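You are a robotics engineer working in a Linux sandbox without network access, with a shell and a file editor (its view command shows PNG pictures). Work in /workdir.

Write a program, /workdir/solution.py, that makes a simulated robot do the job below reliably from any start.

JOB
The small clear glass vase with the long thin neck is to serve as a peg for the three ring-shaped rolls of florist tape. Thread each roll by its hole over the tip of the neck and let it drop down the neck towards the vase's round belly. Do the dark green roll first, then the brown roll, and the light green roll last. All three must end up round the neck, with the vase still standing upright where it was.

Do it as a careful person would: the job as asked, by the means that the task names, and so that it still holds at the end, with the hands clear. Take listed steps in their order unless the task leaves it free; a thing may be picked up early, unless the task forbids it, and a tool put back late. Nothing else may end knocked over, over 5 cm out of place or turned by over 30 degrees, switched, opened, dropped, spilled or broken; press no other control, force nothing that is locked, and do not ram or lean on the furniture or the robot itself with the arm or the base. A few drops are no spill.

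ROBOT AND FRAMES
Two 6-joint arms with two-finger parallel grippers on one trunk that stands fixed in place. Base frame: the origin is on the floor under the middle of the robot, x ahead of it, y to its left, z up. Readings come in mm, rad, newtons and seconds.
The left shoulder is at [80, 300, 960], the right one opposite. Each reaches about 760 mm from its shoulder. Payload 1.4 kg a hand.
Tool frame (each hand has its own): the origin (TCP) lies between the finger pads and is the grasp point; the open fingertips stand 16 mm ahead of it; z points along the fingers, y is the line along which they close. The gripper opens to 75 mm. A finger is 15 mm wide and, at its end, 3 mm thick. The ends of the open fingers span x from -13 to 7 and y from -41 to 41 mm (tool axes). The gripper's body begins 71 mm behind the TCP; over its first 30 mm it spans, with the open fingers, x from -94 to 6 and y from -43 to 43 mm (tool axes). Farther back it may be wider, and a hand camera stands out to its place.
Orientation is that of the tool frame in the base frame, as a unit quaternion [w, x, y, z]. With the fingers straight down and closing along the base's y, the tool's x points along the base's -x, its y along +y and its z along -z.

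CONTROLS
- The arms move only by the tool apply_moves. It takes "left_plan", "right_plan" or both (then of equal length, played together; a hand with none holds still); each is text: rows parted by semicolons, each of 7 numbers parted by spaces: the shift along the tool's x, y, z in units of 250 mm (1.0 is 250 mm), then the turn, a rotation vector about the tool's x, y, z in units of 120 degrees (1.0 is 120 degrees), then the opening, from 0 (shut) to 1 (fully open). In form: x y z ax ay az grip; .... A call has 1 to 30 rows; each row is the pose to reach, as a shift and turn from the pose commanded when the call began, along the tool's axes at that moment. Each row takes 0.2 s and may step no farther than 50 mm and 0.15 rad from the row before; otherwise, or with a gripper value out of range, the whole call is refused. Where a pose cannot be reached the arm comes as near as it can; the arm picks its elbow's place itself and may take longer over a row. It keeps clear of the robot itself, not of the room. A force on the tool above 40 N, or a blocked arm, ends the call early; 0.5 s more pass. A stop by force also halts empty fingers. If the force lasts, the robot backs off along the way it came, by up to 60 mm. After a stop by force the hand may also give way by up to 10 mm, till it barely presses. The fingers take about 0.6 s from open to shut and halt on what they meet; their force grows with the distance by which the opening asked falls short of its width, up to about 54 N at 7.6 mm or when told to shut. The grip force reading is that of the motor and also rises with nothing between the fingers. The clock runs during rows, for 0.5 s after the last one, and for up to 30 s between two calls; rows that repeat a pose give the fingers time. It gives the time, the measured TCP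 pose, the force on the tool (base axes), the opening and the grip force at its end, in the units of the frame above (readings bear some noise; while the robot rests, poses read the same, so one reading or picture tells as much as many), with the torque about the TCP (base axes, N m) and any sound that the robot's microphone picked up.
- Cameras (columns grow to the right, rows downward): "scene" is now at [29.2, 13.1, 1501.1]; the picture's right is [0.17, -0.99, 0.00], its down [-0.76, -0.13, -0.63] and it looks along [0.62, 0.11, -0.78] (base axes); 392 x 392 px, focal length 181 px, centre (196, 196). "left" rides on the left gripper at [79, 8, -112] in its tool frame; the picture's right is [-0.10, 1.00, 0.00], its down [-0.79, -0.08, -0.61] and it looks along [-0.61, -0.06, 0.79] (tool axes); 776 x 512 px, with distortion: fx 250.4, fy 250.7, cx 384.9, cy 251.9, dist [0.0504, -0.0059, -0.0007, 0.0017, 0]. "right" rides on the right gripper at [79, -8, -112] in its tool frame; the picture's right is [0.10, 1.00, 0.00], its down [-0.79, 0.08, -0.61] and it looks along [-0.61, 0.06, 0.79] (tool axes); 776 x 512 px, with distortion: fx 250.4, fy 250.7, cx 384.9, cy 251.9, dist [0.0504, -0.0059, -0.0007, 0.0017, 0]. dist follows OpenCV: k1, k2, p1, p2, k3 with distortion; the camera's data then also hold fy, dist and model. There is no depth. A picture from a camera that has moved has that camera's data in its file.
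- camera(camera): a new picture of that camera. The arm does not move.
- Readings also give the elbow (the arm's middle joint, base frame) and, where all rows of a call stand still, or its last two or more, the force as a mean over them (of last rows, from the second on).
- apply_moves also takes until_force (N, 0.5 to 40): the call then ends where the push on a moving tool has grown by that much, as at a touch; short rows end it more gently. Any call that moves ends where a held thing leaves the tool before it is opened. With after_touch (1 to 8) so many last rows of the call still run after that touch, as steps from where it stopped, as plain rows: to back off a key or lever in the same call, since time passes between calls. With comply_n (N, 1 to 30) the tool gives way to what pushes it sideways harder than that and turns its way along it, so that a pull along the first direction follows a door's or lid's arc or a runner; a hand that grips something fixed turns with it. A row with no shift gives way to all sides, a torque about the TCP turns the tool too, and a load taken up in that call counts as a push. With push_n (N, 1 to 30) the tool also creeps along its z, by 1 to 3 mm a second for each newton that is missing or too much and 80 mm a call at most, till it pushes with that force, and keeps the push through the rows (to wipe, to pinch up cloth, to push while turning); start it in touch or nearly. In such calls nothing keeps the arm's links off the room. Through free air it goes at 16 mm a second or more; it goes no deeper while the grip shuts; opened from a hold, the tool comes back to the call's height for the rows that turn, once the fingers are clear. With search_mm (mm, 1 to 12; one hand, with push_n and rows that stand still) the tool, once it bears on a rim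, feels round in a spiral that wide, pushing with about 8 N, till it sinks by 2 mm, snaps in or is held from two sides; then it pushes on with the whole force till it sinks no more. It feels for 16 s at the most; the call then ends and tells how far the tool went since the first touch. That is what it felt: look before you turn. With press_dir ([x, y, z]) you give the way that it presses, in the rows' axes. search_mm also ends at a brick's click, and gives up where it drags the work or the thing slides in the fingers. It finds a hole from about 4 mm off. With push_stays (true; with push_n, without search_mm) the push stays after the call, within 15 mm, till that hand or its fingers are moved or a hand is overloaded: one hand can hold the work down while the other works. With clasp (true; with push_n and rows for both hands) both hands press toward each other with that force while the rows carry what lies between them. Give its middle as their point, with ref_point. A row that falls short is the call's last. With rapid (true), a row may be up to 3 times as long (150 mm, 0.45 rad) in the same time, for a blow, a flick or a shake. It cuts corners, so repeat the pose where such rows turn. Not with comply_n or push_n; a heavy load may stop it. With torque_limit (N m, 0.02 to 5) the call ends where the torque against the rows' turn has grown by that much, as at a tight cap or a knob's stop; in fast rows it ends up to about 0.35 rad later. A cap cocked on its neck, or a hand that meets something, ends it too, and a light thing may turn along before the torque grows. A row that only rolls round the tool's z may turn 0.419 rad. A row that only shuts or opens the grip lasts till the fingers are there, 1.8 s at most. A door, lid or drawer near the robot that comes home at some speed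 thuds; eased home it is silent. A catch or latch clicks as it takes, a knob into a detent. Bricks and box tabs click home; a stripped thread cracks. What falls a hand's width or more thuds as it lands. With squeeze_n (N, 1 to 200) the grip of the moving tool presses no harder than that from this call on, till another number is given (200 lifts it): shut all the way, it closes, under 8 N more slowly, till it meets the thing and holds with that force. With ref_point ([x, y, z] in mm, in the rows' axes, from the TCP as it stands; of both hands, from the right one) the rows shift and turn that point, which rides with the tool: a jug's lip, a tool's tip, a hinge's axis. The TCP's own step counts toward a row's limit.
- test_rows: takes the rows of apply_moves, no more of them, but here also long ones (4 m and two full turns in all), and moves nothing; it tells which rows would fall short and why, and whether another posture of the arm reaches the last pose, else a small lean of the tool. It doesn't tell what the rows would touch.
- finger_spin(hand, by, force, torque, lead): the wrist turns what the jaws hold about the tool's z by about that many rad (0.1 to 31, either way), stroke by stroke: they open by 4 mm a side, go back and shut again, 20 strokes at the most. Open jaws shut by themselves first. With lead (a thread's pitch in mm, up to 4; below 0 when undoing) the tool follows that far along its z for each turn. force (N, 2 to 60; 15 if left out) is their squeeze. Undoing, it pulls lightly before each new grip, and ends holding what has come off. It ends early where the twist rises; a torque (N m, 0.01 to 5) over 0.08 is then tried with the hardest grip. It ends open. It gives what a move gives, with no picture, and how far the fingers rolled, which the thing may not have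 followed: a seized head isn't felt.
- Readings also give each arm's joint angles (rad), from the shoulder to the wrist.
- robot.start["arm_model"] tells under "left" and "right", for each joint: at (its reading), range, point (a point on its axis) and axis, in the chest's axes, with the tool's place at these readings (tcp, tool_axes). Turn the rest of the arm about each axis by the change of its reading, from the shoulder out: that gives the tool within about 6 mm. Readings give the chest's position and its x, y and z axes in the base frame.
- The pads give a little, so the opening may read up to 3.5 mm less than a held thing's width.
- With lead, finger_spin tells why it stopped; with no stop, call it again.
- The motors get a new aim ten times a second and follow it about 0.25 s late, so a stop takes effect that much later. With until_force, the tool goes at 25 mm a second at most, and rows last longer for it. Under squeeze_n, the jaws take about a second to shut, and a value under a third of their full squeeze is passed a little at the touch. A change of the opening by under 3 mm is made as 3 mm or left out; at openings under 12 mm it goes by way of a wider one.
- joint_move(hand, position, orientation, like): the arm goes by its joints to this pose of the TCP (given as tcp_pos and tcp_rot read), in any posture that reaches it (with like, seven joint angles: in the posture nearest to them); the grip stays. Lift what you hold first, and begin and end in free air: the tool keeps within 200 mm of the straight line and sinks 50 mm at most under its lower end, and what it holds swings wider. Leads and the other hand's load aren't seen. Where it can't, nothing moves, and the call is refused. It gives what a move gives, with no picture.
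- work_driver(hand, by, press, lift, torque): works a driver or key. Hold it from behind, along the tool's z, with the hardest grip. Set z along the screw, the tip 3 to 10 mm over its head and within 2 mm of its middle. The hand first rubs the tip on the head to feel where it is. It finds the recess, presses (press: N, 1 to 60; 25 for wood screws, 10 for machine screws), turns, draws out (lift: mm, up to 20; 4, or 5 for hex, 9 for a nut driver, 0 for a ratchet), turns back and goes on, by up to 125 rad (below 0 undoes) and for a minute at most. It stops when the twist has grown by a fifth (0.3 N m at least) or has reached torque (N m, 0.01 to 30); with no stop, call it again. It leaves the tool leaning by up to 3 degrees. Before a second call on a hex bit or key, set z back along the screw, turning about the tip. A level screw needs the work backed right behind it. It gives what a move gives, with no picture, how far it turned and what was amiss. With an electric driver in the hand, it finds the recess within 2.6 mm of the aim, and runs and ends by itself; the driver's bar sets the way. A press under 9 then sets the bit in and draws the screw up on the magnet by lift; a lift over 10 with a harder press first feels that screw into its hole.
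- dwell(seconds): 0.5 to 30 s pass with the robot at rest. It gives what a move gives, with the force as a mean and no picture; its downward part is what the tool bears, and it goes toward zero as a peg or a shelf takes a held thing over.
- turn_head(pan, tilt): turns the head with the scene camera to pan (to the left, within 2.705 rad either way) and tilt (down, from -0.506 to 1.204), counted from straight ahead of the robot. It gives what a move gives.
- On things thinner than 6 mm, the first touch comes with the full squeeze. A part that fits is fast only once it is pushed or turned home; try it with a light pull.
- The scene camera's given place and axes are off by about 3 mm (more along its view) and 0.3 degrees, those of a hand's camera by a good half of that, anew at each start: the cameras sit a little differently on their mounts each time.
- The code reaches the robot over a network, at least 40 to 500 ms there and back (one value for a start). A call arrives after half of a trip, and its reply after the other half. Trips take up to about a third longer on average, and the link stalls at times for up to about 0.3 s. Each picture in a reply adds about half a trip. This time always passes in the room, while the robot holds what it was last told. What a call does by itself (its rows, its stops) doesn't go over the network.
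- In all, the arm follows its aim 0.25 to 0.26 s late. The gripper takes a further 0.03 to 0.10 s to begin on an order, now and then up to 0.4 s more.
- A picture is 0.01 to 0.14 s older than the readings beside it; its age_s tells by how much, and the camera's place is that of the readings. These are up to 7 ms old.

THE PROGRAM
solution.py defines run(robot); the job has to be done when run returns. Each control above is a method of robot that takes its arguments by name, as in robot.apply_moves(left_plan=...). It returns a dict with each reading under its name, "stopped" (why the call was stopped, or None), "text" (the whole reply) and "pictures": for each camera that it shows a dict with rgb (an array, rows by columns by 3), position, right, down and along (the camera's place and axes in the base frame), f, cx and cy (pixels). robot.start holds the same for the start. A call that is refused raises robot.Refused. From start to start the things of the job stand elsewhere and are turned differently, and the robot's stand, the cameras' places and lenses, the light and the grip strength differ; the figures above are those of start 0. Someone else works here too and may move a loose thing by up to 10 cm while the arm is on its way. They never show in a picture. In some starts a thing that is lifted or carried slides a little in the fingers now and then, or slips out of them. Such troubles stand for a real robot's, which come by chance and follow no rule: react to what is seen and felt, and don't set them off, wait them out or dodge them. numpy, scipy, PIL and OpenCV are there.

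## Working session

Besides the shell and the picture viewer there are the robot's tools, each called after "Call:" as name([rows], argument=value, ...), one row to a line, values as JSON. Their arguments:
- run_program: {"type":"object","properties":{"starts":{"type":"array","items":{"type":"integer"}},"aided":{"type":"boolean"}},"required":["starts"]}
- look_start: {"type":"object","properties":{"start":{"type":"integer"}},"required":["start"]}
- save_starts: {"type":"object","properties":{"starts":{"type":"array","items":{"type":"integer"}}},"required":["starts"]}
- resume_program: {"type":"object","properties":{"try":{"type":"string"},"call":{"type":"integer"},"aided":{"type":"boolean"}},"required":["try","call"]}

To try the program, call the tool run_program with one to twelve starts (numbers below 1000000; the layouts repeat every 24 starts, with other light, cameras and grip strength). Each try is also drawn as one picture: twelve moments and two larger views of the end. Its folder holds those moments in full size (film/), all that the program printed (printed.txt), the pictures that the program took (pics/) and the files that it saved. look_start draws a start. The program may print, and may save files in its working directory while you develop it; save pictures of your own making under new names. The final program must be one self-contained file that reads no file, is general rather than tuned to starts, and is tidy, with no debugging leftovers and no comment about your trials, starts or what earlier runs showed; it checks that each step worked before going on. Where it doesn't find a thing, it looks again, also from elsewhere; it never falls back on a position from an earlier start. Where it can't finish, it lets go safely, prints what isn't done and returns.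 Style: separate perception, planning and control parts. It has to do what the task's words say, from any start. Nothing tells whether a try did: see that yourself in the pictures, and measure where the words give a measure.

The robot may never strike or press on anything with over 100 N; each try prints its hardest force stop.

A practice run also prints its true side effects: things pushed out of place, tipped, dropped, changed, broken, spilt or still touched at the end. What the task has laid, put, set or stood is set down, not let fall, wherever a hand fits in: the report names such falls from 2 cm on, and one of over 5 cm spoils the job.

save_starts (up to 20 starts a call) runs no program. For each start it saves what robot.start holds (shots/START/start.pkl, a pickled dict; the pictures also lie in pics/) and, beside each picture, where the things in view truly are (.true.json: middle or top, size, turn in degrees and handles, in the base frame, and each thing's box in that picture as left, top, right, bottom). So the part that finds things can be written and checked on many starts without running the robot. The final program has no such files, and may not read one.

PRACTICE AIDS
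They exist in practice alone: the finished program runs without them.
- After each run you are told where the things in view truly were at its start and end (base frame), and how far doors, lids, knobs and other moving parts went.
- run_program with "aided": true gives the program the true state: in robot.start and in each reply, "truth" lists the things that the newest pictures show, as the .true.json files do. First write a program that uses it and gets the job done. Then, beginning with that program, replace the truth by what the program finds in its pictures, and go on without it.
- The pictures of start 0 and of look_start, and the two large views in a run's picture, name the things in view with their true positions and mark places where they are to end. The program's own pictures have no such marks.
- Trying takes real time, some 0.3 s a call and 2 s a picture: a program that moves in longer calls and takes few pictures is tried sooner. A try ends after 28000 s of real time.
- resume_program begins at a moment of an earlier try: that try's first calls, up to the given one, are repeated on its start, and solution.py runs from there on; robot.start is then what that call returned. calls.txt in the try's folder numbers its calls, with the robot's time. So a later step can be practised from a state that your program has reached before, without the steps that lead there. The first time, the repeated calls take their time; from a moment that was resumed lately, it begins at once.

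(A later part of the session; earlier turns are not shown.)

```bash
cd /workdir/dev; cat p0_head.py p1_geom.py p2_view.py
```

```text
"""Thread three rolls of florist tape over the neck of a glass bud vase.

One hand grips a roll across its diameter and carries it over the vase, while the camera of the
other hand watches from the side. The arms' readings are some millimetres and degrees off, so all
fine moves are steered by what the cameras measure between fingers, roll and vase.

Lengths are in mm and places in the base frame, unless a name says otherwise.
"""
import copy
from collections import namedtuple

import cv2
import numpy as np
from scipy.optimize import least_squares
from scipy.spatial.transform import Rotation

# ------------------------------------------------------------------------------------------------
# What is known beforehand: the bench, the things and the gripper
# ------------------------------------------------------------------------------------------------

TABLE_Z = 760.0
ROLLS = ("dark green", "brown", "light green")
ROLL_RADIUS, HOLE_RADIUS, ROLL_THICKNESS = 34.0, 18.2, 12.0
ROLL_Z = TABLE_Z + ROLL_THICKNESS / 2

# Height over the foot and outer radius of the vase.
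VASE_PROFILE = np.array([(0, 31), (6, 34), (18, 34.5), (43, 33.5), (50, 30.5), (80, 11),
                         (92, 8.5), (120, 8), (135, 9), (150, 12)], float)
VASE_FLOOR = (9.0, 31.0)        # height and radius of the floor inside
VASE_HEIGHT = VASE_PROFILE[-1, 0]
SEAT_HEIGHT = 77.0      # middle of the lowest roll over the foot, as it rests on the belly

HANDS = ("left", "right")
SIDE = {"left": 1, "right": -1}
FULL_OPENING = 75.0
FINGERTIPS = np.array([(5.5, 39.2, 14.3), (5.5, -39.0, 13.4)])     # as the left camera sees them
LOWEST_TIP = np.array([5.0, 0.0, 15.0])     # between the fingertips' lower corners
# Balls (x, y, z, radius) that cover the left gripper and its camera.
GRIPPER = np.array([(x, side * y, z, radius) for side in (1, -1) for x, y, z, radius in
                    [(4, 39, 13, 3), (-10, 39, 13, 3), (2, 40, -3, 5), (0, 44, -22, 8), (-4, 50, -48, 13),
                     (-44, 45, -70, 25), (-44, 15, -140, 50)]] + [(79, 8, -112, 16)], float)
UP = np.array([0.0, 0.0, 1.0])


class StepFailed(Exception):
    """A step could not be done or could not be confirmed."""


# ------------------------------------------------------------------------------------------------
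# Geometry
# ------------------------------------------------------------------------------------------------

def norm(v):
    return np.linalg.norm(v, axis=-1)


def unit(v):
    v = np.asarray(v, float)
    return v / np.maximum(norm(v), 1e-9)[..., None]


def turn(vector):
    """Rotation matrix of a rotation vector."""
    angle = np.linalg.norm(vector)
    x, y, z = np.asarray(vector) / max(angle, 1e-12)
    cross = np.array([[0, -z, y], [z, 0, -x], [-y, x, 0]])
    return np.eye(3) + np.sin(angle) * cross + (1 - np.cos(angle)) * cross @ cross


def turn_vector(matrix):
    return Rotation.from_matrix(matrix).as_rotvec()


def heading(azimuth):
    """Level unit vector at an azimuth in degrees."""
    return np.array([np.cos(np.radians(azimuth)), np.sin(np.radians(azimuth)), 0.0])


def azimuth_of(v):
    return np.degrees(np.arctan2(v[1], v[0]))


def level_distance(a, b):
    return norm((np.asarray(a) - b)[..., :2])


def tool_rotation(azimuth, pitch):
    """Fingers closing level, raised by pitch degrees from straight down toward the azimuth."""
    return turn(UP * np.radians(azimuth)) @ turn([0, np.pi - np.radians(pitch), 0])


class Pose(namedtuple("Pose", "pos rot")):
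    def to_base(self, points):
        return self.pos + np.asarray(points, float) @ self.rot.T

    def to_local(self, points):
        return (np.asarray(points, float) - self.pos) @ self.rot

    def shifted(self, by):
        return Pose(self.pos + by, self.rot)

    def toward(self, other, share):
        return Pose(self.pos + share * (other.pos - self.pos),
                    turn(share * turn_vector(other.rot @ self.rot.T)) @ self.rot)


def pose_with(point, place, rot):
    """The tool's pose of orientation rot that puts a point of the tool frame at a place."""
    return Pose(place - rot @ point, rot)


class Chain:
    """Kinematics of one arm, from the model that the robot gives."""

    JOINTS = [0, 1, 3, 4, 5, 6]
    SEED = np.array([0.3, 0.6, 1.6, 0.1, 1.57, 0.0])
    MARGIN = 0.06           # kept from the joints' ends
    LEAST_BEND = 0.55       # of the elbow, which is straight at about 0.24 rad

    def __init__(self, start, hand):
        model = start["arm_model"][hand]
        chest = Pose(np.array(start["chest position"]), np.array(start["chest axes"]).T)
        self.home = np.array(model["at"])[self.JOINTS]
        self.points = chest.to_base(np.array(model["point"])[self.JOINTS])
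        self.axes = unit(np.array(model["axis"])[self.JOINTS] @ chest.rot.T)
        axes = Rotation.from_matrix(chest.rot @ np.array(model["tool_axes"]).T).as_matrix()
        self.tool = Pose(chest.to_base(model["tcp"]), axes)
        self.low, self.high = np.array(model["range"])[self.JOINTS].T + [[self.MARGIN], [-self.MARGIN]]
        self.low[2] = self.LEAST_BEND
        self.base = self.points[0]

    def forward(self, joints):
        """The tool's pose and its Jacobian (shift over turn)."""
        rot, shift, points, axes = np.eye(3), np.zeros(3), [], []
        for point, axis, angle in zip(self.points, self.axes, joints - self.home):
            points.append(rot @ point + shift)
            axes.append(rot @ axis)
            step = turn(axis * angle)
            shift, rot = shift + rot @ (point - step @ point), rot @ step
        pose = Pose(rot @ self.tool.pos + shift, rot @ self.tool.rot)
        return pose, np.hstack([np.cross(axes, pose.pos - points), axes]).T

    def inverse(self, pose, seed=SEED):
        """The joints that come nearest to a pose, and by how many mm they miss it."""
        joints, weight = np.array(seed, float), np.array([1, 1, 1, 300, 300, 300])
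        for _ in range(30):
            now, jacobian = self.forward(joints)
            error = weight * np.r_[pose.pos - now.pos, turn_vector(pose.rot @ now.rot.T)]
            if norm(error) < 0.02:
                break
            jacobian = jacobian * weight[:, None]
            step = np.linalg.solve(jacobian.T @ jacobian + 25 * np.eye(6), jacobian.T @ error)
            joints += step * min(1, 0.4 / abs(step).max())
            joints[2] = max(joints[2], 0.3)
        return joints, norm(error)

    def reaches(self, pose):
        joints, miss = self.inverse(pose)
        return miss < 0.5 and (joints > self.low).all() and (joints < self.high).all()

    def bearing(self, place):
        return azimuth_of(place - self.base)


# ------------------------------------------------------------------------------------------------
# Perception
# ------------------------------------------------------------------------------------------------

class View:
    """A picture with its camera's lens and pose (x right, y down, z along the view)."""

    def __init__(self, picture):
        self.image = picture["rgb"].astype(np.float32)
        axes = np.array([picture["right"], picture["down"], picture["along"]]).T
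        self.pose = Pose(np.array(picture["position"], float), Rotation.from_matrix(axes).as_matrix())
        self.focal = np.array([picture["f"], picture.get("fy", picture["f"])])
        self.centre = np.array([picture["cx"], picture["cy"]]) - 0.5
        self.lens = np.array(picture.get("dist", np.zeros(5)), float)

    def placed(self, pose):
        view = copy.copy(self)
        view.pose = pose
        return view

    def project(self, points):
        local = self.pose.to_local(points)
        depth = np.maximum(local[..., 2], 1e-3)
        x, y = local[..., 0] / depth, local[..., 1] / depth
        k1, k2, p1, p2, k3 = self.lens
        r2 = np.minimum(x * x + y * y, 4.5)
        gain = 1 + r2 * (k1 + r2 * (k2 + r2 * k3))
        bent = np.stack([x * gain + 2 * p1 * x * y + p2 * (r2 + 2 * x * x),
                         y * gain + 2 * p2 * x * y + p1 * (r2 + 2 * y * y)], -1)
        return np.clip(bent * self.focal + self.centre, -9999, 9999)

    def holds(self, pixels):
        height, width = self.image.shape[:2]
        return ((pixels > 1) & (pixels < [width - 2, height - 2])).all(-1)

    def sample(self, pixels, image=None):
        """Colours, or the values of another image of this view, at a table of pixels."""
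        return cv2.remap(self.image if image is None else image, pixels.astype(np.float32), None,
                         cv2.INTER_LINEAR, borderMode=cv2.BORDER_REPLICATE)


Fit = namedtuple("Fit", "value covariance support")


def fit_outline(view, outline, respond, start, spread, rounds=3):
    """Fit the parameters of a model to the edges of a picture.

    outline(parameters) gives points on the model's edges and their 3D tangents; respond(colours,
    across) rates, along a line across each point, how well the picture shows such an edge.
    The parameters are first searched for within their spread, then refined by least squares.
    The support is the mean rating where the edges come to lie.
    """
    start, spread = np.asarray(start, float), np.asarray(spread, float)
    random = np.random.default_rng(0)
    found = np.zeros(len(start))
    for round_number in range(rounds):
        value = start + found * spread
        points, tangents = outline(value)
        pixels = view.project(points)
        across = unit((view.project(points + 0.1 * tangents) - pixels)[:, ::-1] * [1, -1])
        slope = np.stack([((view.project(outline(value + 0.01 * change)[0]) - pixels) * across).sum(1) * 100
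                          for change in np.diag(spread)], 1)
        scale = 1.0 if round_number == 0 else 0.3
        reach = int(np.clip(2.5 * scale * np.percentile(norm(slope), 80), 5, 45))
        steps = np.arange(-2 * reach, 2 * reach + 1) / 2
        lines = pixels[:, None] + steps[:, None] * across[:, None]
        colours = view.sample(lines)
        rating = (respond(colours, across) * view.holds(lines)).astype(np.float32)
        rating[:, :4] = rating[:, -4:] = 0
        shift = np.zeros(len(start))
        if round_number < rounds - 1:
            shift = search_shift(rating, slope, found, scale, random)
        shift, covariance = refine_shift(rating, steps, slope, found, shift)
        found = found + shift
    at = np.clip(np.rint(2 * (slope @ shift + reach)).astype(int), 0, len(steps) - 1)
    support = cv2.dilate(rating, np.ones((1, 3)))[np.arange(len(at)), at]
    return Fit(start + found * spread, covariance * np.outer(spread, spread), support)


def search_shift(rating, slope, found, scale, random):
    """The change of parameters that gathers the best ratings, by a narrowing random search."""
    useful = rating.max(1) > 0
    rating, slope = rating[useful], slope[useful].astype(np.float32)
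    if not useful.any():
        return np.zeros(len(found))
    trials = random.normal(size=(3000, len(found))) * scale
    for blur in (3.0, 2.0, 1.5, 1.0, 0.7):
        table = cv2.GaussianBlur(rating, (0, 1), 2 * blur)
        at = np.rint(2 * trials.astype(np.float32) @ slope.T).astype(int) + table.shape[1] // 2
        score = table[np.arange(len(table)), np.clip(at, 0, table.shape[1] - 1)].sum(1)
        score *= 1 - 0.015 * ((trials + found) ** 2).sum(1)
        best = trials[np.argsort(-score)[:40]]
        scatter = np.linalg.inv(slope.T @ slope / len(slope) / blur ** 2 + np.eye(len(found)) * 4) / len(found)
        jitter = random.multivariate_normal(np.zeros(len(found)), scatter, 1200)
        trials = np.vstack([best, best[random.integers(0, 40, 1200)] + jitter])
    return best[0]


def refine_shift(rating, steps, slope, found, shift):
    """Pull the parameters to the nearest peaks of the ratings; also gives their covariance."""
    for width in (1.5, 1.2, 1.0, 1.0, 1.0, 1.0):
        gap = steps - (slope @ shift)[:, None]
        near = rating ** 2 * np.exp(-0.5 * (gap / width) ** 2)
        pull = (near * gap).sum(1) / (near.sum(1) + 1e-6)
        weight = np.sqrt(near.max(1))
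        information = slope.T @ (slope * weight[:, None]) + np.eye(len(shift))
        shift = shift + np.linalg.solve(information, 1.5 * slope.T @ (weight * pull) - (found + shift))
    return shift, np.linalg.inv(information)


def change_across(values, span=2):
    """Difference between the samples a span ahead and a span behind, along each line."""
    return np.roll(values, -span, 1) - np.roll(values, span, 1)


def saturate(values, half):
    """Maps 0 to 0, half to one half and large values toward 1."""
    values = np.maximum(values, 0)
    return values / (values + half)
```

```bash
cd /workdir/dev; cat p2b_things.py p2c_vase.py
```

```text
def locate_camera(view, mount, hand):
    """Where a hand's camera really sits in the tool frame, from the open fingers' dark tips
    before a wall; None if they don't show clearly."""
    view, tips = view.placed(mount), FINGERTIPS * [1, SIDE[hand], 1]
    window = np.dstack(np.meshgrid(*[np.arange(-12, 12, 0.25)] * 2))
    seen = []
    for pixels in view.project(tips)[:, None, None] + window:
        brightness = view.sample(pixels).mean(2)
        dark = brightness < (np.median(brightness[:8]) + brightness.min()) / 2
        blobs = cv2.connectedComponents(dark.astype(np.uint8))[1]
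        finger = dark & (blobs == blobs[-1, brightness[-1].argmin()])
        top = finger.any(1).argmax()
        if top == 0:
            return None
        seen.append(pixels[top:top + 10][finger[top:top + 10]].mean(0))
    fit = least_squares(lambda shift: np.r_[(view.project(tips - shift) - seen).ravel(), shift / 8], np.zeros(3))
    return mount.shifted(fit.x) if abs(fit.fun).max() < 1 else None


def tape_colour(colours, name):
    """How strongly colours lean toward a roll's tape, whatever their brightness."""
    red, green, blue = colours[..., 0], colours[..., 1], colours[..., 2]
    lean = 1.3 * red - green - 0.3 * blue if name == "brown" else green - 0.3 * red - 0.7 * blue
    return lean / (colours.mean(-1) + 30)


Sighting = namedtuple("Sighting", "centre normal covariance support")


def leaning(normal, lean):
    """The turn that tips a nearly upright normal toward x and y by the two angles of lean."""
    return turn(np.cross(normal, [*lean, 0]))


def sighting_of(fit, view, normal, support):
    """A fitted centre and lean, with the doubt that a distance judged from a size leaves."""
    sight_line = np.r_[fit.value[:3] - view.pose.pos, 0, 0]
    return Sighting(fit.value[:3], leaning(normal, fit.value[3:]) @ normal,
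                    fit.covariance + np.outer(sight_line, sight_line) * 0.01 ** 2, support)


def roll_edges(normal, to_eye):
    """Edges of a roll round its centre: points, tangents, the way off the tape, and their kinds."""
    toward = unit(to_eye - (to_eye @ normal) * normal)
    aside = np.cross(normal, toward)
    angles = np.linspace(0, 2 * np.pi, 60, endpoint=False)[:, None]
    outward = np.cos(angles) * toward + np.sin(angles) * aside
    along, edges = np.cross(normal, outward), []
    for face in (normal, -normal):
        rim = ROLL_RADIUS * outward + ROLL_THICKNESS / 2 * face
        hole = HOLE_RADIUS * outward + ROLL_THICKNESS / 2 * face
        face_seen, wall_seen = unit(to_eye - rim) @ face, (unit(to_eye - rim) * outward).sum(1)
        for kind, shown, points, away in [("border", face_seen * wall_seen < 0, rim, outward + face),
                                          ("crease", (face_seen > 0.05) & (wall_seen > 0.1), rim, outward),
                                          ("hole", face_seen > 0.25, hole, -outward)]:
            edges += [(*edge, kind) for edge in zip(points[shown], along[shown], away[shown])]
    cosine = ROLL_RADIUS / (to_eye @ toward)
    if cosine < 0.5:
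        for side in (1, -1):
            flank = cosine * toward + side * np.sqrt(1 - cosine ** 2) * aside
            edges += [(ROLL_RADIUS * flank + level * normal, normal, flank, "border") for level in range(-4, 5)]
    return [np.array(column) for column in zip(*edges)]


def fit_roll(view, name, centre, normal, spread, lean_spread):
    """The pose of a roll near an expected one; spreads in mm and rad."""
    points, tangents, away, kinds = roll_edges(normal, view.pose.pos - centre)
    away = view.project(centre + points + 0.1 * away) - view.project(centre + points)

    def outline(value):
        rot = leaning(normal, value[3:])
        return value[:3] + points @ rot.T, tangents @ rot.T

    def respond(colours, across):
        sign = np.sign((away * across).sum(1))[:, None]
        tape = tape_colour(colours, name)
        likeness = {"border": -sign * change_across(tape, 4) / 0.12,
                    "crease": np.minimum(np.roll(tape, 4, 1), np.roll(tape, -4, 1)) / 0.15,
                    "hole": -sign * change_across(colours.mean(2)) / 10}
        fitting = sum((kinds == kind)[:, None] * np.clip(value, 0, 1) for kind, value in likeness.items())
        return saturate(norm(change_across(colours)), 40) * fitting * np.where(kinds == "border", 1, 0.7)[:, None]

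    fit = fit_outline(view, outline, respond, [*centre, 0, 0], [*np.broadcast_to(spread, 3), lean_spread, lean_spread])
    return sighting_of(fit, view, normal, fit.support[kinds == "border"].mean())


Spot = namedtuple("Spot", "place hue lightness score")
SEARCH_X, SEARCH_Y = np.arange(320.0, 860, 2), np.arange(-460.0, 460, 2)


def spot_rolls(view):
    """Places and colours of the bright rings of a roll's size that lie on the bench."""
    x, y = np.meshgrid(SEARCH_X, SEARCH_Y, indexing="ij")
    plane = np.dstack([x, y, np.full_like(x, TABLE_Z + ROLL_THICKNESS)])
    pixels = view.project(plane)
    colours = view.sample(pixels) * view.holds(pixels)[..., None]
    brightness = cv2.GaussianBlur(np.log(colours[..., :2].max(2) + 25), (0, 0), 1.5)

    def at(radius, angle):
        return np.roll(brightness, np.rint(-radius / 2 * heading(angle)[:2]).astype(int), (0, 1))

    contrast = np.sort([at(26, angle) - np.maximum(at(45, angle), at(5, angle))
                        for angle in range(0, 360, 30)], axis=0)
    score = contrast[1:6].mean(0)
    spots = []
    for i, j in np.argwhere((score == cv2.dilate(score, np.ones((25, 25)))) & (score > 0.4)):
        distance = level_distance(plane, plane[i, j])
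        red, green, blue = np.median(colours[(distance > 22) & (distance < 30)], axis=0)
        bench = np.median(colours[(distance > 50) & (distance < 110), 1])
        hue = np.degrees(np.arctan2(np.sqrt(3) * (green - blue), 2 * red - green - blue))
        spots.append(Spot(np.array([x[i, j], y[i, j], ROLL_Z]), hue, green / max(bench, 1), score[i, j]))
    return spots


def name_rolls(spots, names):
    """The places of the named rolls among the spots. Two greens are told apart by their lightness,
    so neither is named unless both are seen."""
    spots = sorted(spots, key=lambda spot: -spot.score)
    browns = [spot for spot in spots if 5 < spot.hue < 48]
    wanted = [name for name in names if name != "brown"]
    greens = sorted([spot for spot in spots if 55 < spot.hue < 140][:len(wanted)], key=lambda spot: spot.lightness)
    places = {name: spot.place for name, spot in zip(wanted, greens) if len(greens) == len(wanted)}
    if browns and "brown" in names:
        places["brown"] = browns[0].place
    return places


def vase_edges(foot, eye, rolls):
    """Points and tangents of the edges that an eye sees of vases at these feet, with so many rolls on."""
    foot = np.asarray(foot, float)[..., None, :]
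    toward = unit((eye - foot) * [1, 1, 0])
    aside = np.cross(UP, toward)
    height = np.linspace(10, VASE_HEIGHT - 4, 32)
    if rolls:
        height = height[(height < SEAT_HEIGHT - 30) | (height > SEAT_HEIGHT + rolls * ROLL_THICKNESS + 5)]
    height, side = np.tile(height, 2), np.repeat([1, -1], len(height))
    radius = np.interp(height, *VASE_PROFILE.T)
    slope = (np.interp(height + 2, *VASE_PROFILE.T) - np.interp(height - 2, *VASE_PROFILE.T)) / 4
    cosine = np.clip((radius + slope * (eye[2] - foot[..., 2] - height)) / level_distance(eye, foot), -0.95, 0.95)
    outward = cosine[..., None] * toward + (side * np.sqrt(1 - cosine ** 2))[..., None] * aside
    points = [foot + radius[:, None] * outward + height[:, None] * UP]
    tangents = [slope[:, None] * outward + UP]
    for (level, size), count in ((VASE_FLOOR, 32), (VASE_PROFILE[-1], 16)):
        angles = np.linspace(0, 2 * np.pi, count, endpoint=False)[:, None]
        outward = np.cos(angles) * toward + np.sin(angles) * aside
        points.append(foot + size * outward + level * UP)
        tangents.append(np.cross(UP, outward))
    return np.concatenate(points, -2), np.concatenate(tangents, -2)


def grain_along(view, points, tangents):
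    """For each outline, how well the picture's edges run along its visible points (-1 to 1)."""
    levels = cv2.GaussianBlur(np.log(view.image + 20), (0, 0), 0.8)
    gx, gy = (cv2.Sobel(levels, cv2.CV_32F, *order) for order in ((1, 0), (0, 1)))
    tensor = cv2.GaussianBlur(np.dstack([(gy * gy - gx * gx).sum(2), -2 * (gx * gy).sum(2),
                                         (gx * gx + gy * gy).sum(2)]), (0, 0), 1.2)
    grain = tensor[..., :2] / (tensor[..., 2:] + 2 * np.percentile(tensor[..., 2], 40) + 1e-9)
    pixels = view.project(points)
    x, y = np.moveaxis(unit(view.project(points + 0.1 * tangents) - pixels), -1, 0)
    found, shown = view.sample(pixels, grain), view.holds(pixels)
    agreement = (x * x - y * y) * found[..., 0] + 2 * x * y * found[..., 1]
    return (agreement * shown).sum(-1) / np.maximum(shown.sum(-1), 40)


def spot_vase(views, rolls):
    """The place of the lip of the upright vase whose outline suits these views best."""
    x, y = np.meshgrid(np.arange(480.0, 870, 3), np.arange(-300.0, 330, 3), indexing="ij")
    feet = np.stack([x.ravel(), y.ravel(), np.full(x.size, TABLE_Z)], 1)
    score = 0
    for view in views:
        rating = grain_along(view, *vase_edges(feet, view.pose.pos, rolls)).reshape(x.shape)
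        score = score + cv2.GaussianBlur(cv2.dilate(rating, np.ones((3, 3))), (0, 0), 0.7)
    return feet[score.argmax()] + VASE_HEIGHT * UP


def fit_vase(view, rolls, lip, spread, lean_spread):
    """The pose of the vase's lip near an expected place; spreads in mm and rad."""
    points, tangents = vase_edges(lip - VASE_HEIGHT * UP, view.pose.pos, rolls)

    def outline(value):
        return value[:3] + (points - lip) @ leaning(UP, value[3:]).T, tangents

    def respond(colours, _across):
        return saturate(norm(change_across(np.log(colours + 20))), 0.15)

    fit = fit_outline(view, outline, respond, [*lip, 0, 0], [*np.broadcast_to(spread, 3), lean_spread, lean_spread])
    return sighting_of(fit, view, UP, grain_along(view, outline(fit.value)[0][None], tangents)[0])


def lines_up_with_neck(view, place, lip):
    """Whether a ring that seems to lie at a place on the bench is in fact round the vase's neck."""
    share = (SEAT_HEIGHT + ROLL_THICKNESS / 2) / (view.pose.pos[2] - ROLL_Z)
    return level_distance(place + share * (view.pose.pos - place), lip) < 25


def fuse(estimates):
    """The mean of (value, covariance) pairs, weighted by their certainty."""
    weights = [np.linalg.inv(covariance) for _, covariance in estimates]
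    return np.linalg.solve(sum(weights), sum(weight @ value for weight, (value, _) in zip(weights, estimates)))
```

```bash
cd /workdir/dev; cat p3_world.py p3b_plan.py p4_arm.py
```

```text
class World:
    """Kalman filter over the places of the things and the errors of both arms' joint readings.

    An arm's errors are an offset for each joint and a sag of the three joints that bear its weight.
    """

    ERROR_MEAN = np.array([0, -8, -3, 0, 0, 0, 0, 6, 4]) / 1000
    ERROR_SPREAD = np.array([15, 15, 20, 40, 40, 40, 15, 15, 15]) / 1000
    WOBBLE = np.array([1.5, 2, 2.5, 4, 4, 4]) / 1000        # what these leave unexplained, rad

    def __init__(self):
        self.slot = {hand: slice(9 * i, 9 * i + 9) for i, hand in enumerate(HANDS)}
        self.slot.update({name: slice(18 + 2 * i, 20 + 2 * i) for i, name in enumerate(ROLLS + ("vase",))})
        self.state = np.r_[self.ERROR_MEAN, self.ERROR_MEAN, np.zeros(8)]
        self.doubt()

    @staticmethod
    def error_basis(jacobian):
        return np.hstack([np.eye(6), np.diag(jacobian[2] / -500)[:, 1:4]])

    def joint_errors(self, hand, jacobian):
        return self.error_basis(jacobian) @ self.state[self.slot[hand]]

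    def place(self, name):
        """The middle of a lying roll, or of the vase's lip."""
        return np.r_[self.state[self.slot[name]], TABLE_Z + VASE_HEIGHT if name == "vase" else ROLL_Z]

    def put(self, name, place, spread):
        slot = self.slot[name]
        self.state[slot] = place[:2]
        self.covariance[slot] = self.covariance[:, slot] = 0
        self.covariance[slot, slot] = np.eye(2) * spread ** 2

    def doubt(self):
        """Keep the estimates, but be as ready to change them as at the start."""
        self.covariance = np.diag(np.r_[self.ERROR_SPREAD, self.ERROR_SPREAD, np.full(8, 10)] ** 2)

    def sensitivity(self, arm, name):
        """How a sighting's place and lean depend on the state, and their scatter beyond that."""
        pose, jacobian = arm.chain.forward(arm.joints)
        turns = jacobian[3:].T
        by_joint = np.vstack([jacobian[:3] + np.cross(turns, self.place(name) - pose.pos).T,
                              np.cross(turns, UP).T[:2]])
        by_state = np.zeros((5, len(self.state)))
        by_state[:, self.slot[arm.hand]] = -by_joint @ self.error_basis(jacobian)
        by_state[:2, self.slot[name]] = np.eye(2)
        return by_state, by_joint * self.WOBBLE ** 2 @ by_joint.T

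    def spread(self, arm, name):
        """How far from its believed place an arm may see a thing."""
        by_state, scatter = self.sensitivity(arm, name)
        return np.sqrt(np.diag(by_state @ self.covariance @ by_state.T + scatter))

    def learn(self, arm, name, sighting):
        """Take in a sighting of an upright thing; False if it doesn't agree with what is known."""
        by_state, scatter = self.sensitivity(arm, name)
        gap = np.r_[sighting.centre - self.place(name), sighting.normal[:2]]
        weight = np.linalg.inv(by_state @ self.covariance @ by_state.T + scatter + sighting.covariance)
        if gap @ weight @ gap > 40:
            return False
        gain = self.covariance @ by_state.T @ weight
        self.state += gain @ gap
        self.covariance -= gain @ by_state @ self.covariance
        return True


# ------------------------------------------------------------------------------------------------
# Planning
# ------------------------------------------------------------------------------------------------

TRAVEL_Z = TABLE_Z + VASE_HEIGHT + 70
GRASP_PITCH = 50.0      # any flatter and the camera under the gripper would touch the bench
MOST_TILT = 30.0        # of a roll as it passes the lip, degrees
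HOVER = 27.0            # of a roll's centre over the lip


def ahead_of(rot):
    """The level direction in which the fingers point."""
    return unit(rot[:, 2] * [1, 1, 0])


def posture(hand, place, azimuth, pitch):
    """A pose given for the left hand, mirrored for the right one."""
    return Pose(np.array(place, float) * [1, SIDE[hand], 1], tool_rotation(azimuth * SIDE[hand], pitch))


def parking_pose(hand):
    """Out of the way of the other arm and of the scene camera, with the fingers before a wall."""
    return posture(hand, (340, 500, 1020), 40, 66)


def survey_poses(hand):
    """Poses from which a hand's camera overlooks the near part of the bench."""
    return [posture(hand, (410, 150, 970), -30, 16), posture(hand, (470, 130, 960), -30, 32)]


def search_poses(hand):
    """Poses from which a hand's camera looks toward the far part of the bench."""
    return [posture(hand, (500, 140, 970), -30, 42), posture(hand, (560, 230, 975), -45, 42),
            posture(hand, (540, 40, 975), -10, 42)]


def raised(chain, pose):
    """The pose at travelling height, drawn back as far as the reach demands."""
    high = pose.shifted(max(TRAVEL_Z - pose.pos[2], 0) * UP)
    for back in range(0, 200, 10):
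        if chain.reaches(high.shifted(-back * ahead_of(pose.rot))):
            return high.shifted(-back * ahead_of(pose.rot))
    return high


def clearance(hand, poses, obstacles):
    """The least gap between a gripper and obstacles, which are given as (top centre, radius)."""
    points = np.array([pose.to_base(GRIPPER[:, :3] * [1, SIDE[hand], 1]) for pose in poses])
    return min((np.maximum(level_distance(points, top) - radius, points[..., 2] - top[2]) - GRIPPER[:, 3]).min()
               for top, radius in obstacles)


Grasp = namedtuple("Grasp", "high low grip")


def grasp_at(place, rot):
    """The fingers slide in from behind a lying roll, until it is between their tips."""
    ahead = ahead_of(rot)
    grip = pose_with(LOWEST_TIP, place + 2 * ahead - 4.5 * UP, rot)
    return Grasp(grip.shifted(75 * UP - 40 * ahead), grip.shifted(13 * UP - 28 * ahead), grip)


def plan_grasp(chain, hand, place, obstacles):
    """The tool's orientation for gripping a roll at a place, or None if there is none."""
    for margin in (8, 2):
        for pitch in (GRASP_PITCH, 44, 36, 26):
            for swing in sorted(range(-60, 61, 10), key=abs):
                rot = tool_rotation(chain.bearing(place) + swing, pitch)
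                grasp = grasp_at(place, rot)
                poses = [*grasp, raised(chain, grasp.grip)] if chain.reaches(grasp.grip) else []
                if poses and clearance(hand, poses, obstacles) > margin and all(map(chain.reaches, poses)):
                    return rot
    return None


Held = namedtuple("Held", "centre normal")      # a roll in the tool frame


def held_after(rot):
    """How a roll sits in the hand that gripped it with this orientation."""
    grip = grasp_at(np.zeros(3), rot).grip
    return Held(grip.to_local(np.zeros(3)), UP @ rot)


def level_pitch(held):
    """The tool's pitch at which a held roll is level."""
    return np.degrees(np.arctan2(-held.normal[0], -held.normal[2]))


def plan_threading(chain, held, lip):
    """The orientation that takes a held roll over the lip, and the roll's tilt in degrees.

    The arm reaches the farther the flatter its fingers point, so the roll is tilted as little as
    the reach allows."""
    for tilt in np.arange(0, MOST_TILT + 1, 2):
        rot = tool_rotation(chain.bearing(lip), level_pitch(held) + tilt)
        spare = 5 * ahead_of(rot)
        places = [lip + HOVER * (rot @ held.normal), lip, lip - 65 * UP]
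        if all(chain.reaches(pose_with(held.centre, place + spare, rot)) for place in places):
            return rot, tilt
    return None, np.inf


def resting(held, place, rot):
    """The pose in which a held roll, or else the fingertips, just touch the bench at a place."""
    pose = pose_with(held.centre, place, rot)
    normal = rot @ held.normal
    rim = place[2] - ROLL_RADIUS * norm(normal[:2]) - ROLL_THICKNESS / 2 * abs(normal[2])
    return pose.shifted((TABLE_Z - min(rim, pose.to_base(LOWEST_TIP)[2])) * UP)


def plan_view(chain, mount, lip, azimuths, lane=None):
    """A pose from which a hand's camera sees the whole vase, beside the lane of the other hand."""
    for distance in (260, 285, 310, 340, 380):
        for azimuth in azimuths:
            rot = tool_rotation(azimuth, 47)
            pose = pose_with(mount.pos, lip - distance * heading(azimuth) + 75 * UP, rot)
            points = pose.to_base(GRIPPER[:, :3])
            beside = lane is None or (abs((points - lip) @ np.cross(UP, lane)) - GRIPPER[:, 3]).min() > 92
            if beside and chain.reaches(pose):
                return pose
    raise StepFailed("no place from which to see the vase")


def plan_relay(giver, taker, obstacles):
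    """A free place where one arm can lay a roll down for another, and the giver's orientation."""
    def room(place):
        return min(level_distance(place, top) - radius for top, radius in obstacles)

    places = [np.array([x, y * SIDE[taker.hand], ROLL_Z]) for x in range(420, 581, 20) for y in range(-100, 161, 20)]
    for place in sorted(places, key=lambda place: level_distance(place, [500, 0, 0]) / 4 - min(room(place), 110)):
        if room(place) > ROLL_RADIUS + 15 and plan_grasp(taker.chain, taker.hand, place, obstacles) is not None:
            rot = plan_grasp(giver.chain, giver.hand, place, obstacles)
            if rot is not None:
                return place, rot
    raise StepFailed("there is no free place to lay it down")


# ------------------------------------------------------------------------------------------------
# Control
# ------------------------------------------------------------------------------------------------

class Arm:
    """Moves one arm to true poses, allowing for its joints' friction and their reading errors."""

    PLAY = np.array([2.5, 12, 6.5, 4.5, 3, 3]) / 1000       # how far a joint trails its command, rad
    GRIP_WIDTH = 2 * ROLL_RADIUS - 12       # asked of the fingers, so that they can't shut on the neck
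    SQUEEZE = 30.0                          # N

    def __init__(self, robot, hand, world):
        self.robot, self.hand, self.world = robot, hand, world
        self.chain = Chain(robot.start, hand)
        self.take_readings(robot.start)
        self.command = self.joints.copy()
        self.droop = np.zeros(6)
        self.opening = FULL_OPENING
        self.held = None
        picture = View(robot.start["pictures"][hand]).pose
        read = self.chain.forward(self.joints)[0]
        self.mount = Pose(read.to_local(picture.pos), read.rot.T @ picture.rot)

    def take_readings(self, reply):
        w, x, y, z = reply[self.hand + "_tcp_rot"]
        read = Pose(np.array(reply[self.hand + "_tcp_pos"], float), Rotation.from_quat([x, y, z, w]).as_matrix())
        self.joints = self.chain.inverse(read, np.array(reply[self.hand + "_joint angles"])[Chain.JOINTS])[0]
        self.width = reply[self.hand + "_grip_width"]

    def errors(self, joints):
        return self.world.joint_errors(self.hand, self.chain.forward(joints)[1])

    def reading_for(self, true_joints):
        true_joints = np.clip(true_joints, self.chain.low - 0.02, self.chain.high + 0.02)
        return true_joints - self.errors(true_joints)

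    @property
    def true_joints(self):
        return self.joints + self.errors(self.joints)

    @property
    def pose(self):
        return self.chain.forward(self.true_joints)[0]

    @property
    def camera_pose(self):
        pose = self.pose
        return Pose(pose.to_base(self.mount.pos), pose.rot @ self.mount.rot)

    @property
    def grips_roll(self):
        return self.opening < FULL_OPENING and -6 < self.width - 2 * ROLL_RADIUS < 2

    def look(self):
        """A new picture of the hand's camera, placed where the camera is believed to be."""
        return View(self.robot.camera(camera=self.hand)["pictures"][self.hand]).placed(self.camera_pose)

    def travel(self, pose):
        """Swing to a pose by the joints, through free air."""
        goal = self.reading_for(self.chain.inverse(pose)[0])
        rows = int(abs(goal - self.joints).max() / 0.08) + 1
        if abs(goal - self.joints).max() > 0.02:
            self.follow(np.linspace(self.joints, goal, rows + 1)[1:])

    def move(self, *poses, step=30.0):
        """Go through the poses in straight lines, step mm a row."""
        joints, last, path = self.true_joints, self.pose, []
        for pose in poses:
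            rows = int(max(norm(pose.pos - last.pos) / step, norm(turn_vector(pose.rot @ last.rot.T)) / 0.08)) + 1
            for share in np.arange(1, rows + 1) / rows:
                joints = self.chain.inverse(last.toward(pose, share), joints)[0]
                path.append(self.reading_for(joints))
            last = pose
        self.follow(path)

    def park(self):
        if self.pose.pos[2] < TRAVEL_Z - 30:
            self.move(raised(self.chain, self.pose))
        self.travel(parking_pose(self.hand))

    def settle(self, pose, slack, axis=UP, step=8.0):
        """Go to a pose and trim the command until the tool is on the axis through it, and within
        the slack along that axis."""
        for _ in range(5):
            self.move(pose, step=step)
            miss = self.pose.pos - pose.pos
            if norm(np.cross(miss, axis)) < 1.5 and abs(miss @ axis) < slack:
                break

    def follow(self, path):
        """Lead each joint along a path of readings by as much as it trails."""
        commands, lead, before = [], self.command - self.joints - self.droop, self.joints
        for joints in path:
            lead = np.where(abs(joints - before) > 0.001, np.sign(joints - before) * self.PLAY, lead)
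            commands.append(joints + self.droop + lead)
            before = joints
        moved = abs(path[-1] - self.joints) > 0.001
        self.send(commands + commands[-1:])
        self.droop += 0.2 * moved * np.clip(path[-1] - self.joints, -0.01, 0.01)

    def grip(self):
        self.opening = self.GRIP_WIDTH
        self.send([self.command] * 6, squeeze_n=self.SQUEEZE)

    def release(self):
        self.opening, self.held = FULL_OPENING, None
        self.send([self.command] * 4)

    def send(self, commands, **options):
        """Play joint commands as rows of apply_moves."""
        rows = []
        for before, joints in zip([self.command] + commands, commands):
            a, b = self.chain.forward(before)[0], self.chain.forward(joints)[0]
            parts = int(max(norm(b.pos - a.pos) / 46, norm(turn_vector(b.rot @ a.rot.T)) / 0.13)) + 1
            rows += list(np.linspace(before, joints, parts + 1)[1:])
        for first in range(0, len(rows), 30):
            origin, lines = self.chain.forward(self.command)[0], []
            for joints in rows[first:first + 30]:
                pose = self.chain.forward(joints)[0]
                numbers = [*origin.to_local(pose.pos) / 250,
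                           *turn_vector(origin.rot.T @ pose.rot) / np.radians(120), self.opening / FULL_OPENING]
                lines.append(" ".join(f"{number:.6f}" for number in numbers))
            try:
                reply = self.robot.apply_moves(**{self.hand + "_plan": "; ".join(lines)}, **options)
            except self.robot.Refused as refusal:
                raise StepFailed(f"a move of the {self.hand} arm was refused: {refusal}") from None
            self.take_readings(reply)
            if reply["stopped"] or "out of reach" in reply["text"]:
                self.command = self.joints.copy()
                raise StepFailed(f"the {self.hand} arm stopped: {reply['stopped'] or 'out of reach'}")
            self.command = joints
```

```bash
cd /workdir/dev; cat p5_task.py; cat devlog.py
```

```text
# ------------------------------------------------------------------------------------------------
# The job
# ------------------------------------------------------------------------------------------------

class Job:
    ATTEMPTS = 8        # for each roll
    ROLL_SUPPORT, VASE_SUPPORT = 0.22, 0.3      # the least support of a fit that is believed

    def __init__(self, robot):
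        self.robot = robot
        self.world = World()
        self.arms = [Arm(robot, hand, self.world) for hand in HANDS]
        self.threaded, self.on_bench = [], []
        self.cameras_located = self.calibrated = self.vase_known = False

    def other(self, arm):
        return self.arms[arm is self.arms[0]]

    @property
    def carrier(self):
        return next((arm for arm in self.arms if arm.held is not None), None)

    @property
    def threader(self):
        """The arm that reaches the vase best."""
        return min(self.arms, key=lambda arm: level_distance(arm.chain.base, self.world.place("vase")))

    def obstacles(self, without=None):
        rolls = [(self.world.place(name) + ROLL_THICKNESS / 2 * UP, ROLL_RADIUS)
                 for name in self.on_bench if name != without]
        return rolls + [(self.world.place("vase"), VASE_PROFILE[:, 1].max() + 3)]

    def tilt_needed(self, arm, held):
        return plan_threading(arm.chain, held, self.world.place("vase"))[1]

    def viewing_pose(self, arm, lane=None):
        """Where an arm looks at the vase, from its own side of the lane in which the other one works."""
        lip = self.world.place("vase")
        azimuth = self.other(arm).chain.bearing(lip) if lane is None else azimuth_of(lane)
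        return plan_view(arm.chain, arm.mount, lip, azimuth - SIDE[arm.hand] * np.arange(85, 39, -5), lane)

    # Looking

    def fit(self, arm, name, view):
        """Fit a lying roll or the vase near its believed place; the support is relative to the least."""
        place, spread = self.world.place(name), self.world.spread(arm, name)
        spreads = np.hypot(spread[:3], 3), np.hypot(spread[3:].max(), 0.02)
        if name == "vase":
            seen = fit_vase(view, len(self.threaded), place, *spreads)
            return seen._replace(support=seen.support / self.VASE_SUPPORT)
        seen = fit_roll(view, name, place, UP, *spreads)
        return seen._replace(support=seen.support / self.ROLL_SUPPORT)

    def sight(self, arm, name, view):
        """Where an arm's picture shows a lying roll or the vase's lip, if that is about where it
        should be. The sighting also corrects the arm's readings."""
        view = view.placed(arm.camera_pose)
        seen = self.fit(arm, name, view)
        if seen.support < 1 or not self.world.learn(arm, name, seen):
            return None
        return arm.camera_pose.to_base(view.pose.to_local(seen.centre))

    def confirm(self, arm, name):
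        place = self.sight(arm, name, arm.look())
        if place is None and name == "vase":
            self.vase_known = False
            raise StepFailed("the vase isn't where it was")
        if place is None:
            raise StepFailed("it isn't where it was")
        return place

    def locate_cameras(self):
        for arm in self.arms:
            for swing in (0, 12, -12):
                arm.travel(posture(arm.hand, (340, 500, 1020), 40 + swing, 66))
                mount = locate_camera(arm.look(), arm.mount, arm.hand)
                if mount is not None:
                    arm.mount = mount
                    break
            arm.park()
        self.cameras_located = True

    def bench_views(self):
        """Views of the bench, from the head and then from the hands, for as long as more are asked for."""
        for pan in (0.0, 0.4, -0.4):
            self.robot.turn_head(pan=pan, tilt=0.85)
            yield View(self.robot.camera(camera="scene")["pictures"]["scene"])
        for arm in self.arms:
            for pose in survey_poses(arm.hand):
                arm.travel(pose)
                view = arm.look()
                arm.park()
                yield view

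    def find_rolls(self):
        """Look for the rolls that aren't yet threaded or held, until the next of them is seen."""
        names, spots = ROLLS[len(self.threaded) + (self.carrier is not None):], []
        for view in self.bench_views():
            for spot in spot_rolls(view):
                on_neck = lines_up_with_neck(view, spot.place, self.world.place("vase"))
                if not on_neck and all(level_distance(spot.place, known.place) > 45 for known in spots):
                    spots.append(spot)
            places = name_rolls(spots, names)
            if all(name in places for name in names[:1]):
                break
        for name, place in places.items():
            self.world.put(name, place, 6.0)
        self.on_bench = list(places)

    def calibrate(self):
        """Learn the errors of both arms from the rolls on the bench, the clearest roll first."""
        for arm in self.arms:
            for pose in survey_poses(arm.hand):
                arm.travel(pose)
                view = arm.look()
                for name in sorted(self.on_bench, key=lambda name: -self.fit(arm, name, view).support):
                    self.sight(arm, name, view)
            arm.park()
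        self.calibrated = True

    def find_vase(self):
        """Search for the vase from more and more places, until both arms see it from close by."""
        views = []
        for poses in zip(*(search_poses(arm.hand) for arm in self.arms)):
            for arm, pose in zip(self.arms, poses):
                arm.travel(pose)
                views.append(arm.look())
                arm.park()
            self.world.put("vase", spot_vase(views, len(self.threaded)), 7.0)
            if all(self.inspect_vase(arm) for arm in self.arms):
                self.vase_known = True
                return
        raise StepFailed("the vase isn't to be seen")

    def inspect_vase(self, arm, name=None):
        """Go and see that the vase stands there, and that the named roll is round its neck."""
        arm.travel(self.viewing_pose(arm))
        seen = self.is_on_neck(arm, name) if name else self.sight(arm, "vase", arm.look()) is not None
        arm.park()
        return seen

    def is_on_neck(self, arm, name):
        """Whether an arm sees the vase upright with a roll round its neck, on top of the earlier ones."""
        view, level = arm.look(), ROLLS.index(name)
        vase = fit_vase(view, level + 1, self.world.place("vase"), 6.0, 0.03)
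        seat = vase.centre + (SEAT_HEIGHT + level * ROLL_THICKNESS - VASE_HEIGHT) * UP
        roll = fit_roll(view, name, seat, UP, 5.0, 0.12)
        return (vase.support > self.VASE_SUPPORT and roll.support > self.ROLL_SUPPORT
                and level_distance(roll.centre, seat) < HOLE_RADIUS and norm(roll.centre - seat) < 20)

    def check_hold(self, arm, name, view):
        """See how a roll sits in the hand now, as it may have slid; False if the picture doesn't tell."""
        if not arm.grips_roll:
            raise StepFailed("it has left the fingers")
        pose = arm.pose
        centre, normal = pose.to_base(arm.held.centre), pose.rot @ arm.held.normal
        roughly = fit_roll(view, name, centre, normal, 7.0, 0.2)
        seen = max((fit_roll(view, name, *guess, 2.5, 0.06) for guess in ((centre, normal), roughly[:2])),
                   key=lambda sighting: sighting.support)
        if seen.support > self.ROLL_SUPPORT:
            arm.held = Held(pose.to_local(seen.centre), seen.normal @ pose.rot)
        return seen.support > self.ROLL_SUPPORT

    def offset_from_lip(self, arm, name, lip, watched_lip):
        """Where the held roll's centre is from the lip, by the cameras of both hands; lip and
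        watched_lip are where each of the arms takes the lip to be."""
        own_view, side_view, rolls = arm.look(), self.other(arm).look(), len(self.threaded)
        hold_seen = self.check_hold(arm, name, own_view)
        centre, normal = arm.pose.to_base(arm.held.centre), arm.pose.rot @ arm.held.normal
        own_vase = fit_vase(own_view, rolls, lip, 3.0, 0.01)
        side_roll = fit_roll(side_view, name, watched_lip + centre - lip, normal, 4.0, 0.04)
        if centre[2] > lip[2] + ROLL_THICKNESS:
            side_vase = fit_vase(side_view, rolls, watched_lip, 3.0, 0.01)
            if side_vase.support < 0.8 * self.VASE_SUPPORT or level_distance(side_vase.centre, watched_lip) > 5:
                self.vase_known = False
                raise StepFailed("the vase isn't where it was")
        estimates = []
        if hold_seen and own_vase.support > self.VASE_SUPPORT:
            estimates.append((centre - own_vase.centre, own_vase.covariance[:3, :3] + 0.5 * np.eye(3)))
        if side_roll.support > self.ROLL_SUPPORT:
            estimates.append((side_roll.centre - watched_lip, 2 * side_roll.covariance[:3, :3] + 0.5 * np.eye(3)))
        if not estimates:
            raise StepFailed("it can't be seen against the vase")
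        return fuse(estimates + [(centre - lip, 16 * np.eye(3))])

    # Handling

    def choose_grasp(self, name):
        """Of the arms that can grip a roll, the one that would tilt it least at the vase."""
        options = []
        for arm in (self.threader, self.other(self.threader)):
            rot = plan_grasp(arm.chain, arm.hand, self.world.place(name), self.obstacles(name))
            if rot is not None:
                options.append((arm, rot))
        if not options:
            raise StepFailed("it is out of reach")
        return min(options, key=lambda option: self.tilt_needed(option[0], held_after(option[1])))

    def pick(self, name):
        """Grip a roll across its diameter and lift it."""
        arm, rot = self.choose_grasp(name)
        grasp = grasp_at(self.world.place(name), rot)
        arm.travel(raised(arm.chain, grasp.high))
        arm.move(grasp.high)
        grasp = grasp_at(self.confirm(arm, name), rot)
        for _ in range(3):
            arm.settle(grasp.low, 3.0, step=20.0)
            grasp = grasp_at(self.confirm(arm, name), rot)
            if level_distance(arm.pose.pos, grasp.low.pos) < 3.0:
                break
        arm.settle(grasp.grip, 1.8)
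        arm.grip()
        if not arm.grips_roll:
            raise StepFailed("the fingers missed it")
        arm.held = held_after(rot)
        self.on_bench.remove(name)
        arm.move(arm.pose.shifted(25 * UP), step=12.0)
        self.check_hold(arm, name, arm.look())
        arm.move(raised(arm.chain, arm.pose))

    def lay_down(self, arm):
        """Set the held roll down on a free place, from which the threading arm can take it."""
        place, rot = plan_relay(arm, self.threader, self.obstacles())
        down = resting(arm.held, place, rot)
        arm.travel(raised(arm.chain, down))
        arm.move(down.shifted(20 * UP))
        arm.settle(down, 2.0)
        arm.release()
        arm.move(arm.pose.shifted(25 * UP - 15 * ahead_of(rot)), step=12.0)

    def thread(self, arm, name):
        """Take the held roll over the lip and down the neck, let it drop and see that it is there."""
        watcher, lip = self.other(arm), self.world.place("vase")
        lane = heading(arm.chain.bearing(lip))
        waiting = pose_with(arm.held.centre, lip - 115 * lane + 50 * UP, tool_rotation(azimuth_of(lane), 46))
        arm.travel(raised(arm.chain, waiting))
        arm.move(waiting)
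        watcher.travel(self.viewing_pose(watcher, lane))
        self.check_hold(arm, name, arm.look())
        lip, watched_lip = self.confirm(arm, "vase"), self.confirm(watcher, "vase")
        rot, tilt = plan_threading(arm.chain, arm.held, lip)
        if rot is None:
            raise StepFailed("the vase is out of reach")

        def go(offset, slack):
            """Bring the roll to an offset from the lip, and measure where it has got to."""
            nonlocal lip
            arm.settle(pose_with(arm.held.centre, lip + offset, rot), slack, axis=rot @ arm.held.normal)
            offset = self.offset_from_lip(arm, name, lip, watched_lip)
            lip = arm.pose.to_base(arm.held.centre) - offset
            return offset

        arm.move(pose_with(arm.held.centre, lip - 45 * lane + (HOVER + 12) * UP, rot))
        for _ in range(6):
            offset = go(HOVER * rot @ arm.held.normal, 5.0)
            if norm(np.cross(offset, rot @ arm.held.normal)) < 2.2:
                offset = go(-10 * UP + 4 * np.sin(np.radians(tilt)) * lane, 6.0)
                if offset[2] < 0 and norm(offset[:2]) < HOLE_RADIUS - 6:
                    break
        else:
            raise StepFailed("it doesn't go over the lip")
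        try:
            drop = 12 + 15 * np.sin(np.radians(tilt))
            height = SEAT_HEIGHT + len(self.threaded) * ROLL_THICKNESS + drop
            arm.settle(pose_with(arm.held.centre, lip + (height - VASE_HEIGHT) * UP, rot), 4.0)
        finally:
            arm.release()
            arm.move(arm.pose.shifted(10 * UP - 25 * lane), arm.pose.shifted(30 * UP - 90 * lane), step=12.0)
        if not self.is_on_neck(watcher, name):
            raise StepFailed("it isn't seen round the neck")
        self.threaded.append(name)

    def clear_hands(self):
        for arm in self.arms:
            if not arm.grips_roll and arm.width < FULL_OPENING - 1:
                arm.release()
            arm.park()

    # Order of work

    def advance(self, name, regrip):
        """From any state, work toward having a roll threaded; with regrip, a held one is laid down first."""
        self.clear_hands()
        if not self.cameras_located:
            self.locate_cameras()
        self.find_rolls()
        if not self.calibrated and self.on_bench:
            self.calibrate()
        if not self.vase_known:
            self.find_vase()
        if self.carrier is None and name not in self.on_bench:
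            if not any(self.inspect_vase(arm, name) for arm in self.arms):
                raise StepFailed("it isn't to be seen")
            self.threaded.append(name)
            return
        if self.carrier is None:
            self.pick(name)
            regrip = False
        least = self.tilt_needed(self.threader, held_after(tool_rotation(0, GRASP_PITCH)))
        if regrip or self.tilt_needed(self.carrier, self.carrier.held) > max(least + 8, 14):
            self.lay_down(self.carrier)
        else:
            self.thread(self.carrier, name)

    def thread_all(self):
        for name in ROLLS:
            failures = 0
            for _ in range(self.ATTEMPTS):
                try:
                    self.advance(name, regrip=failures > 0 and self.vase_known)
                except StepFailed as reason:
                    print(f"Trouble with the {name} roll: {reason}.")
                    failures += 1
                    if failures % 3 == 0:
                        self.world.doubt()
                        self.calibrated = self.vase_known = False
                if name in self.threaded:
                    break
            else:
                return

    def finish(self):
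        """Set down what is still held and leave both hands clear."""
        for _ in range(3):
            try:
                self.clear_hands()
                if self.carrier is not None:
                    self.lay_down(self.carrier)
                    self.clear_hands()
                return
            except StepFailed as reason:
                print(f"Trouble in clearing the hands: {reason}.")


def run(robot):
    job = Job(robot)
    job.thread_all()
    job.finish()
    left = ROLLS[len(job.threaded):]
    print(f"Not threaded: {', '.join(left)}." if left else "All three rolls are round the vase's neck.")

import pickle as _pickle, sys as _sys
np.set_printoptions(precision=1,suppress=True,linewidth=220)
_NAME={'dark green florist tape':'dark green','florist tape':'brown','light green florist tape':'light green','bud vase':'vase'}
class _D: L=None; truth={}; clock=0; fits=[]; out=[]; job=None
def _p(*a): _D.out.append(' '.join(['%.1f'%_D.clock]+[str(x) for x in a]))
class _Logged:
    def __init__(s,r): s._r=r; s.log=[('start',{},r.start)]; s.start=r.start; s.Refused=r.Refused
    def __getattr__(s,n):
        f=getattr(s._r,n)
        def g(**k):
            r=f(**k); s.log.append((n,k,r)); _D.clock=r.get('clock',_D.clock)
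            if n=='camera':
                r['pictures'][k['camera']]['idx']=len(s.log)-1
                for t in r.get('truth',[]):
                    if t['name'] in _NAME: _D.truth[_NAME[t['name']]]=np.array(t['centre'],float)
            if r.get('stopped'): _p('STOPPED',r['stopped'])
            return r
        return g
_vi=View.__init__
def _vinit(s,p): _vi(s,p); s.idx=p.get('idx')
View.__init__=_vinit
def _wrapfit(f,isroll):
    def g(view,*a):
        r=f(view,*a); name=a[0] if isroll else 'vase'; exp=a[1]; who=_sys._getframe(1).f_code.co_name; who=_sys._getframe(2).f_code.co_name if who in('fit','<genexpr>') else who
        t=_D.truth.get(name); t=None if t is None else t+(0 if isroll else 75*UP); cam=_D.L.log[view.idx][1]['camera']
        _D.fits.append(dict(idx=view.idx,pose=tuple(view.pose),name=name,args=a,res=tuple(r),truth=t,who=who,cam=cam,alltruth=dict(_D.truth)))
        if who not in('<lambda>','check_hold'): _p('  fit',len(_D.fits)-1,who,cam,name,'sup %.2f'%r.support,'d',r.centre-exp,'n',np.degrees(r.normal[:2]),'err',None if t is None else r.centre-t)
        return r
    return g
fit_roll=_wrapfit(fit_roll,True); fit_vase=_wrapfit(fit_vase,False)
def _wrap(cls,n,show):
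    f=getattr(cls,n)
    def g(s,*a,**k):
        r=f(s,*a,**k); m=show(s,a,r)
        if m is not None: _p(n,*m)
        return r
    setattr(cls,n,g)
def _rel(a):
    T=_D.truth
    return T[a[1]]-T['vase']-75*UP if a[1] in T and 'vase' in T else None
_wrap(Arm,'settle',lambda s,a,r:(s.hand,'miss',s.pose.pos-a[0].pos,np.degrees(turn_vector(s.pose.rot@a[0].rot.T)),'F',_D.L.log[-1][2][s.hand+'_wrist_force'],'call',len(_D.L.log)-1))
_wrap(Arm,'grip',lambda s,a,r:(s.hand,s.width,'call',len(_D.L.log)-1))
_wrap(Arm,'release',lambda s,a,r:(s.hand,s.width,'call',len(_D.L.log)-1))
_wrap(Job,'lay_down',lambda s,a,r:(a[0].hand,))
_wrap(Job,'is_on_neck',lambda s,a,r:(a[1],r))
_wrap(Job,'offset_from_lip',lambda s,a,r:(r,'true',_rel(a)))
_wrap(Job,'check_hold',lambda s,a,r:(r,len(_D.fits)-1,'sup %.2f'%max(f['res'][3] for f in _D.fits[-2:]),a[0].held.centre,'pitch %.1f'%level_pitch(a[0].held),'ny %.1f'%np.degrees(a[0].held.normal[1])))
_wrap(Job,'choose_grasp',lambda s,a,r:(a[0],r[0].hand,round(level_pitch(held_after(r[1]))),'tilt',s.tilt_needed(r[0],held_after(r[1]))))
_wrap(Job,'find_rolls',lambda s,a,r:(*[(n,s.world.place(n)[:2]) for n in s.on_bench],))
_wrap(World,'learn',lambda s,a,r:None if r else ('REJECTED',a[1]))
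_print=print
def print(*a): _p(*a); _print('%.0f'%_D.clock,*a)
_run=run
def run(robot):
    L=_D.L=_Logged(robot); _D.fits=[]; _D.out=[]; _D.truth={}
    try: _run(L)
    finally:
        open('trace.txt','w').write('\n'.join(_D.out)+'\n')
        for n,k,r in L.log:
            for p in r.get('pictures',{}).values():
                if isinstance(p['rgb'],np.ndarray): p['rgb']=cv2.imencode('.png',p['rgb'])[1].tobytes()
        _pickle.dump(L.log,open('log.pkl','wb')); _pickle.dump(_D.fits,open('fits.pkl','wb'))
```

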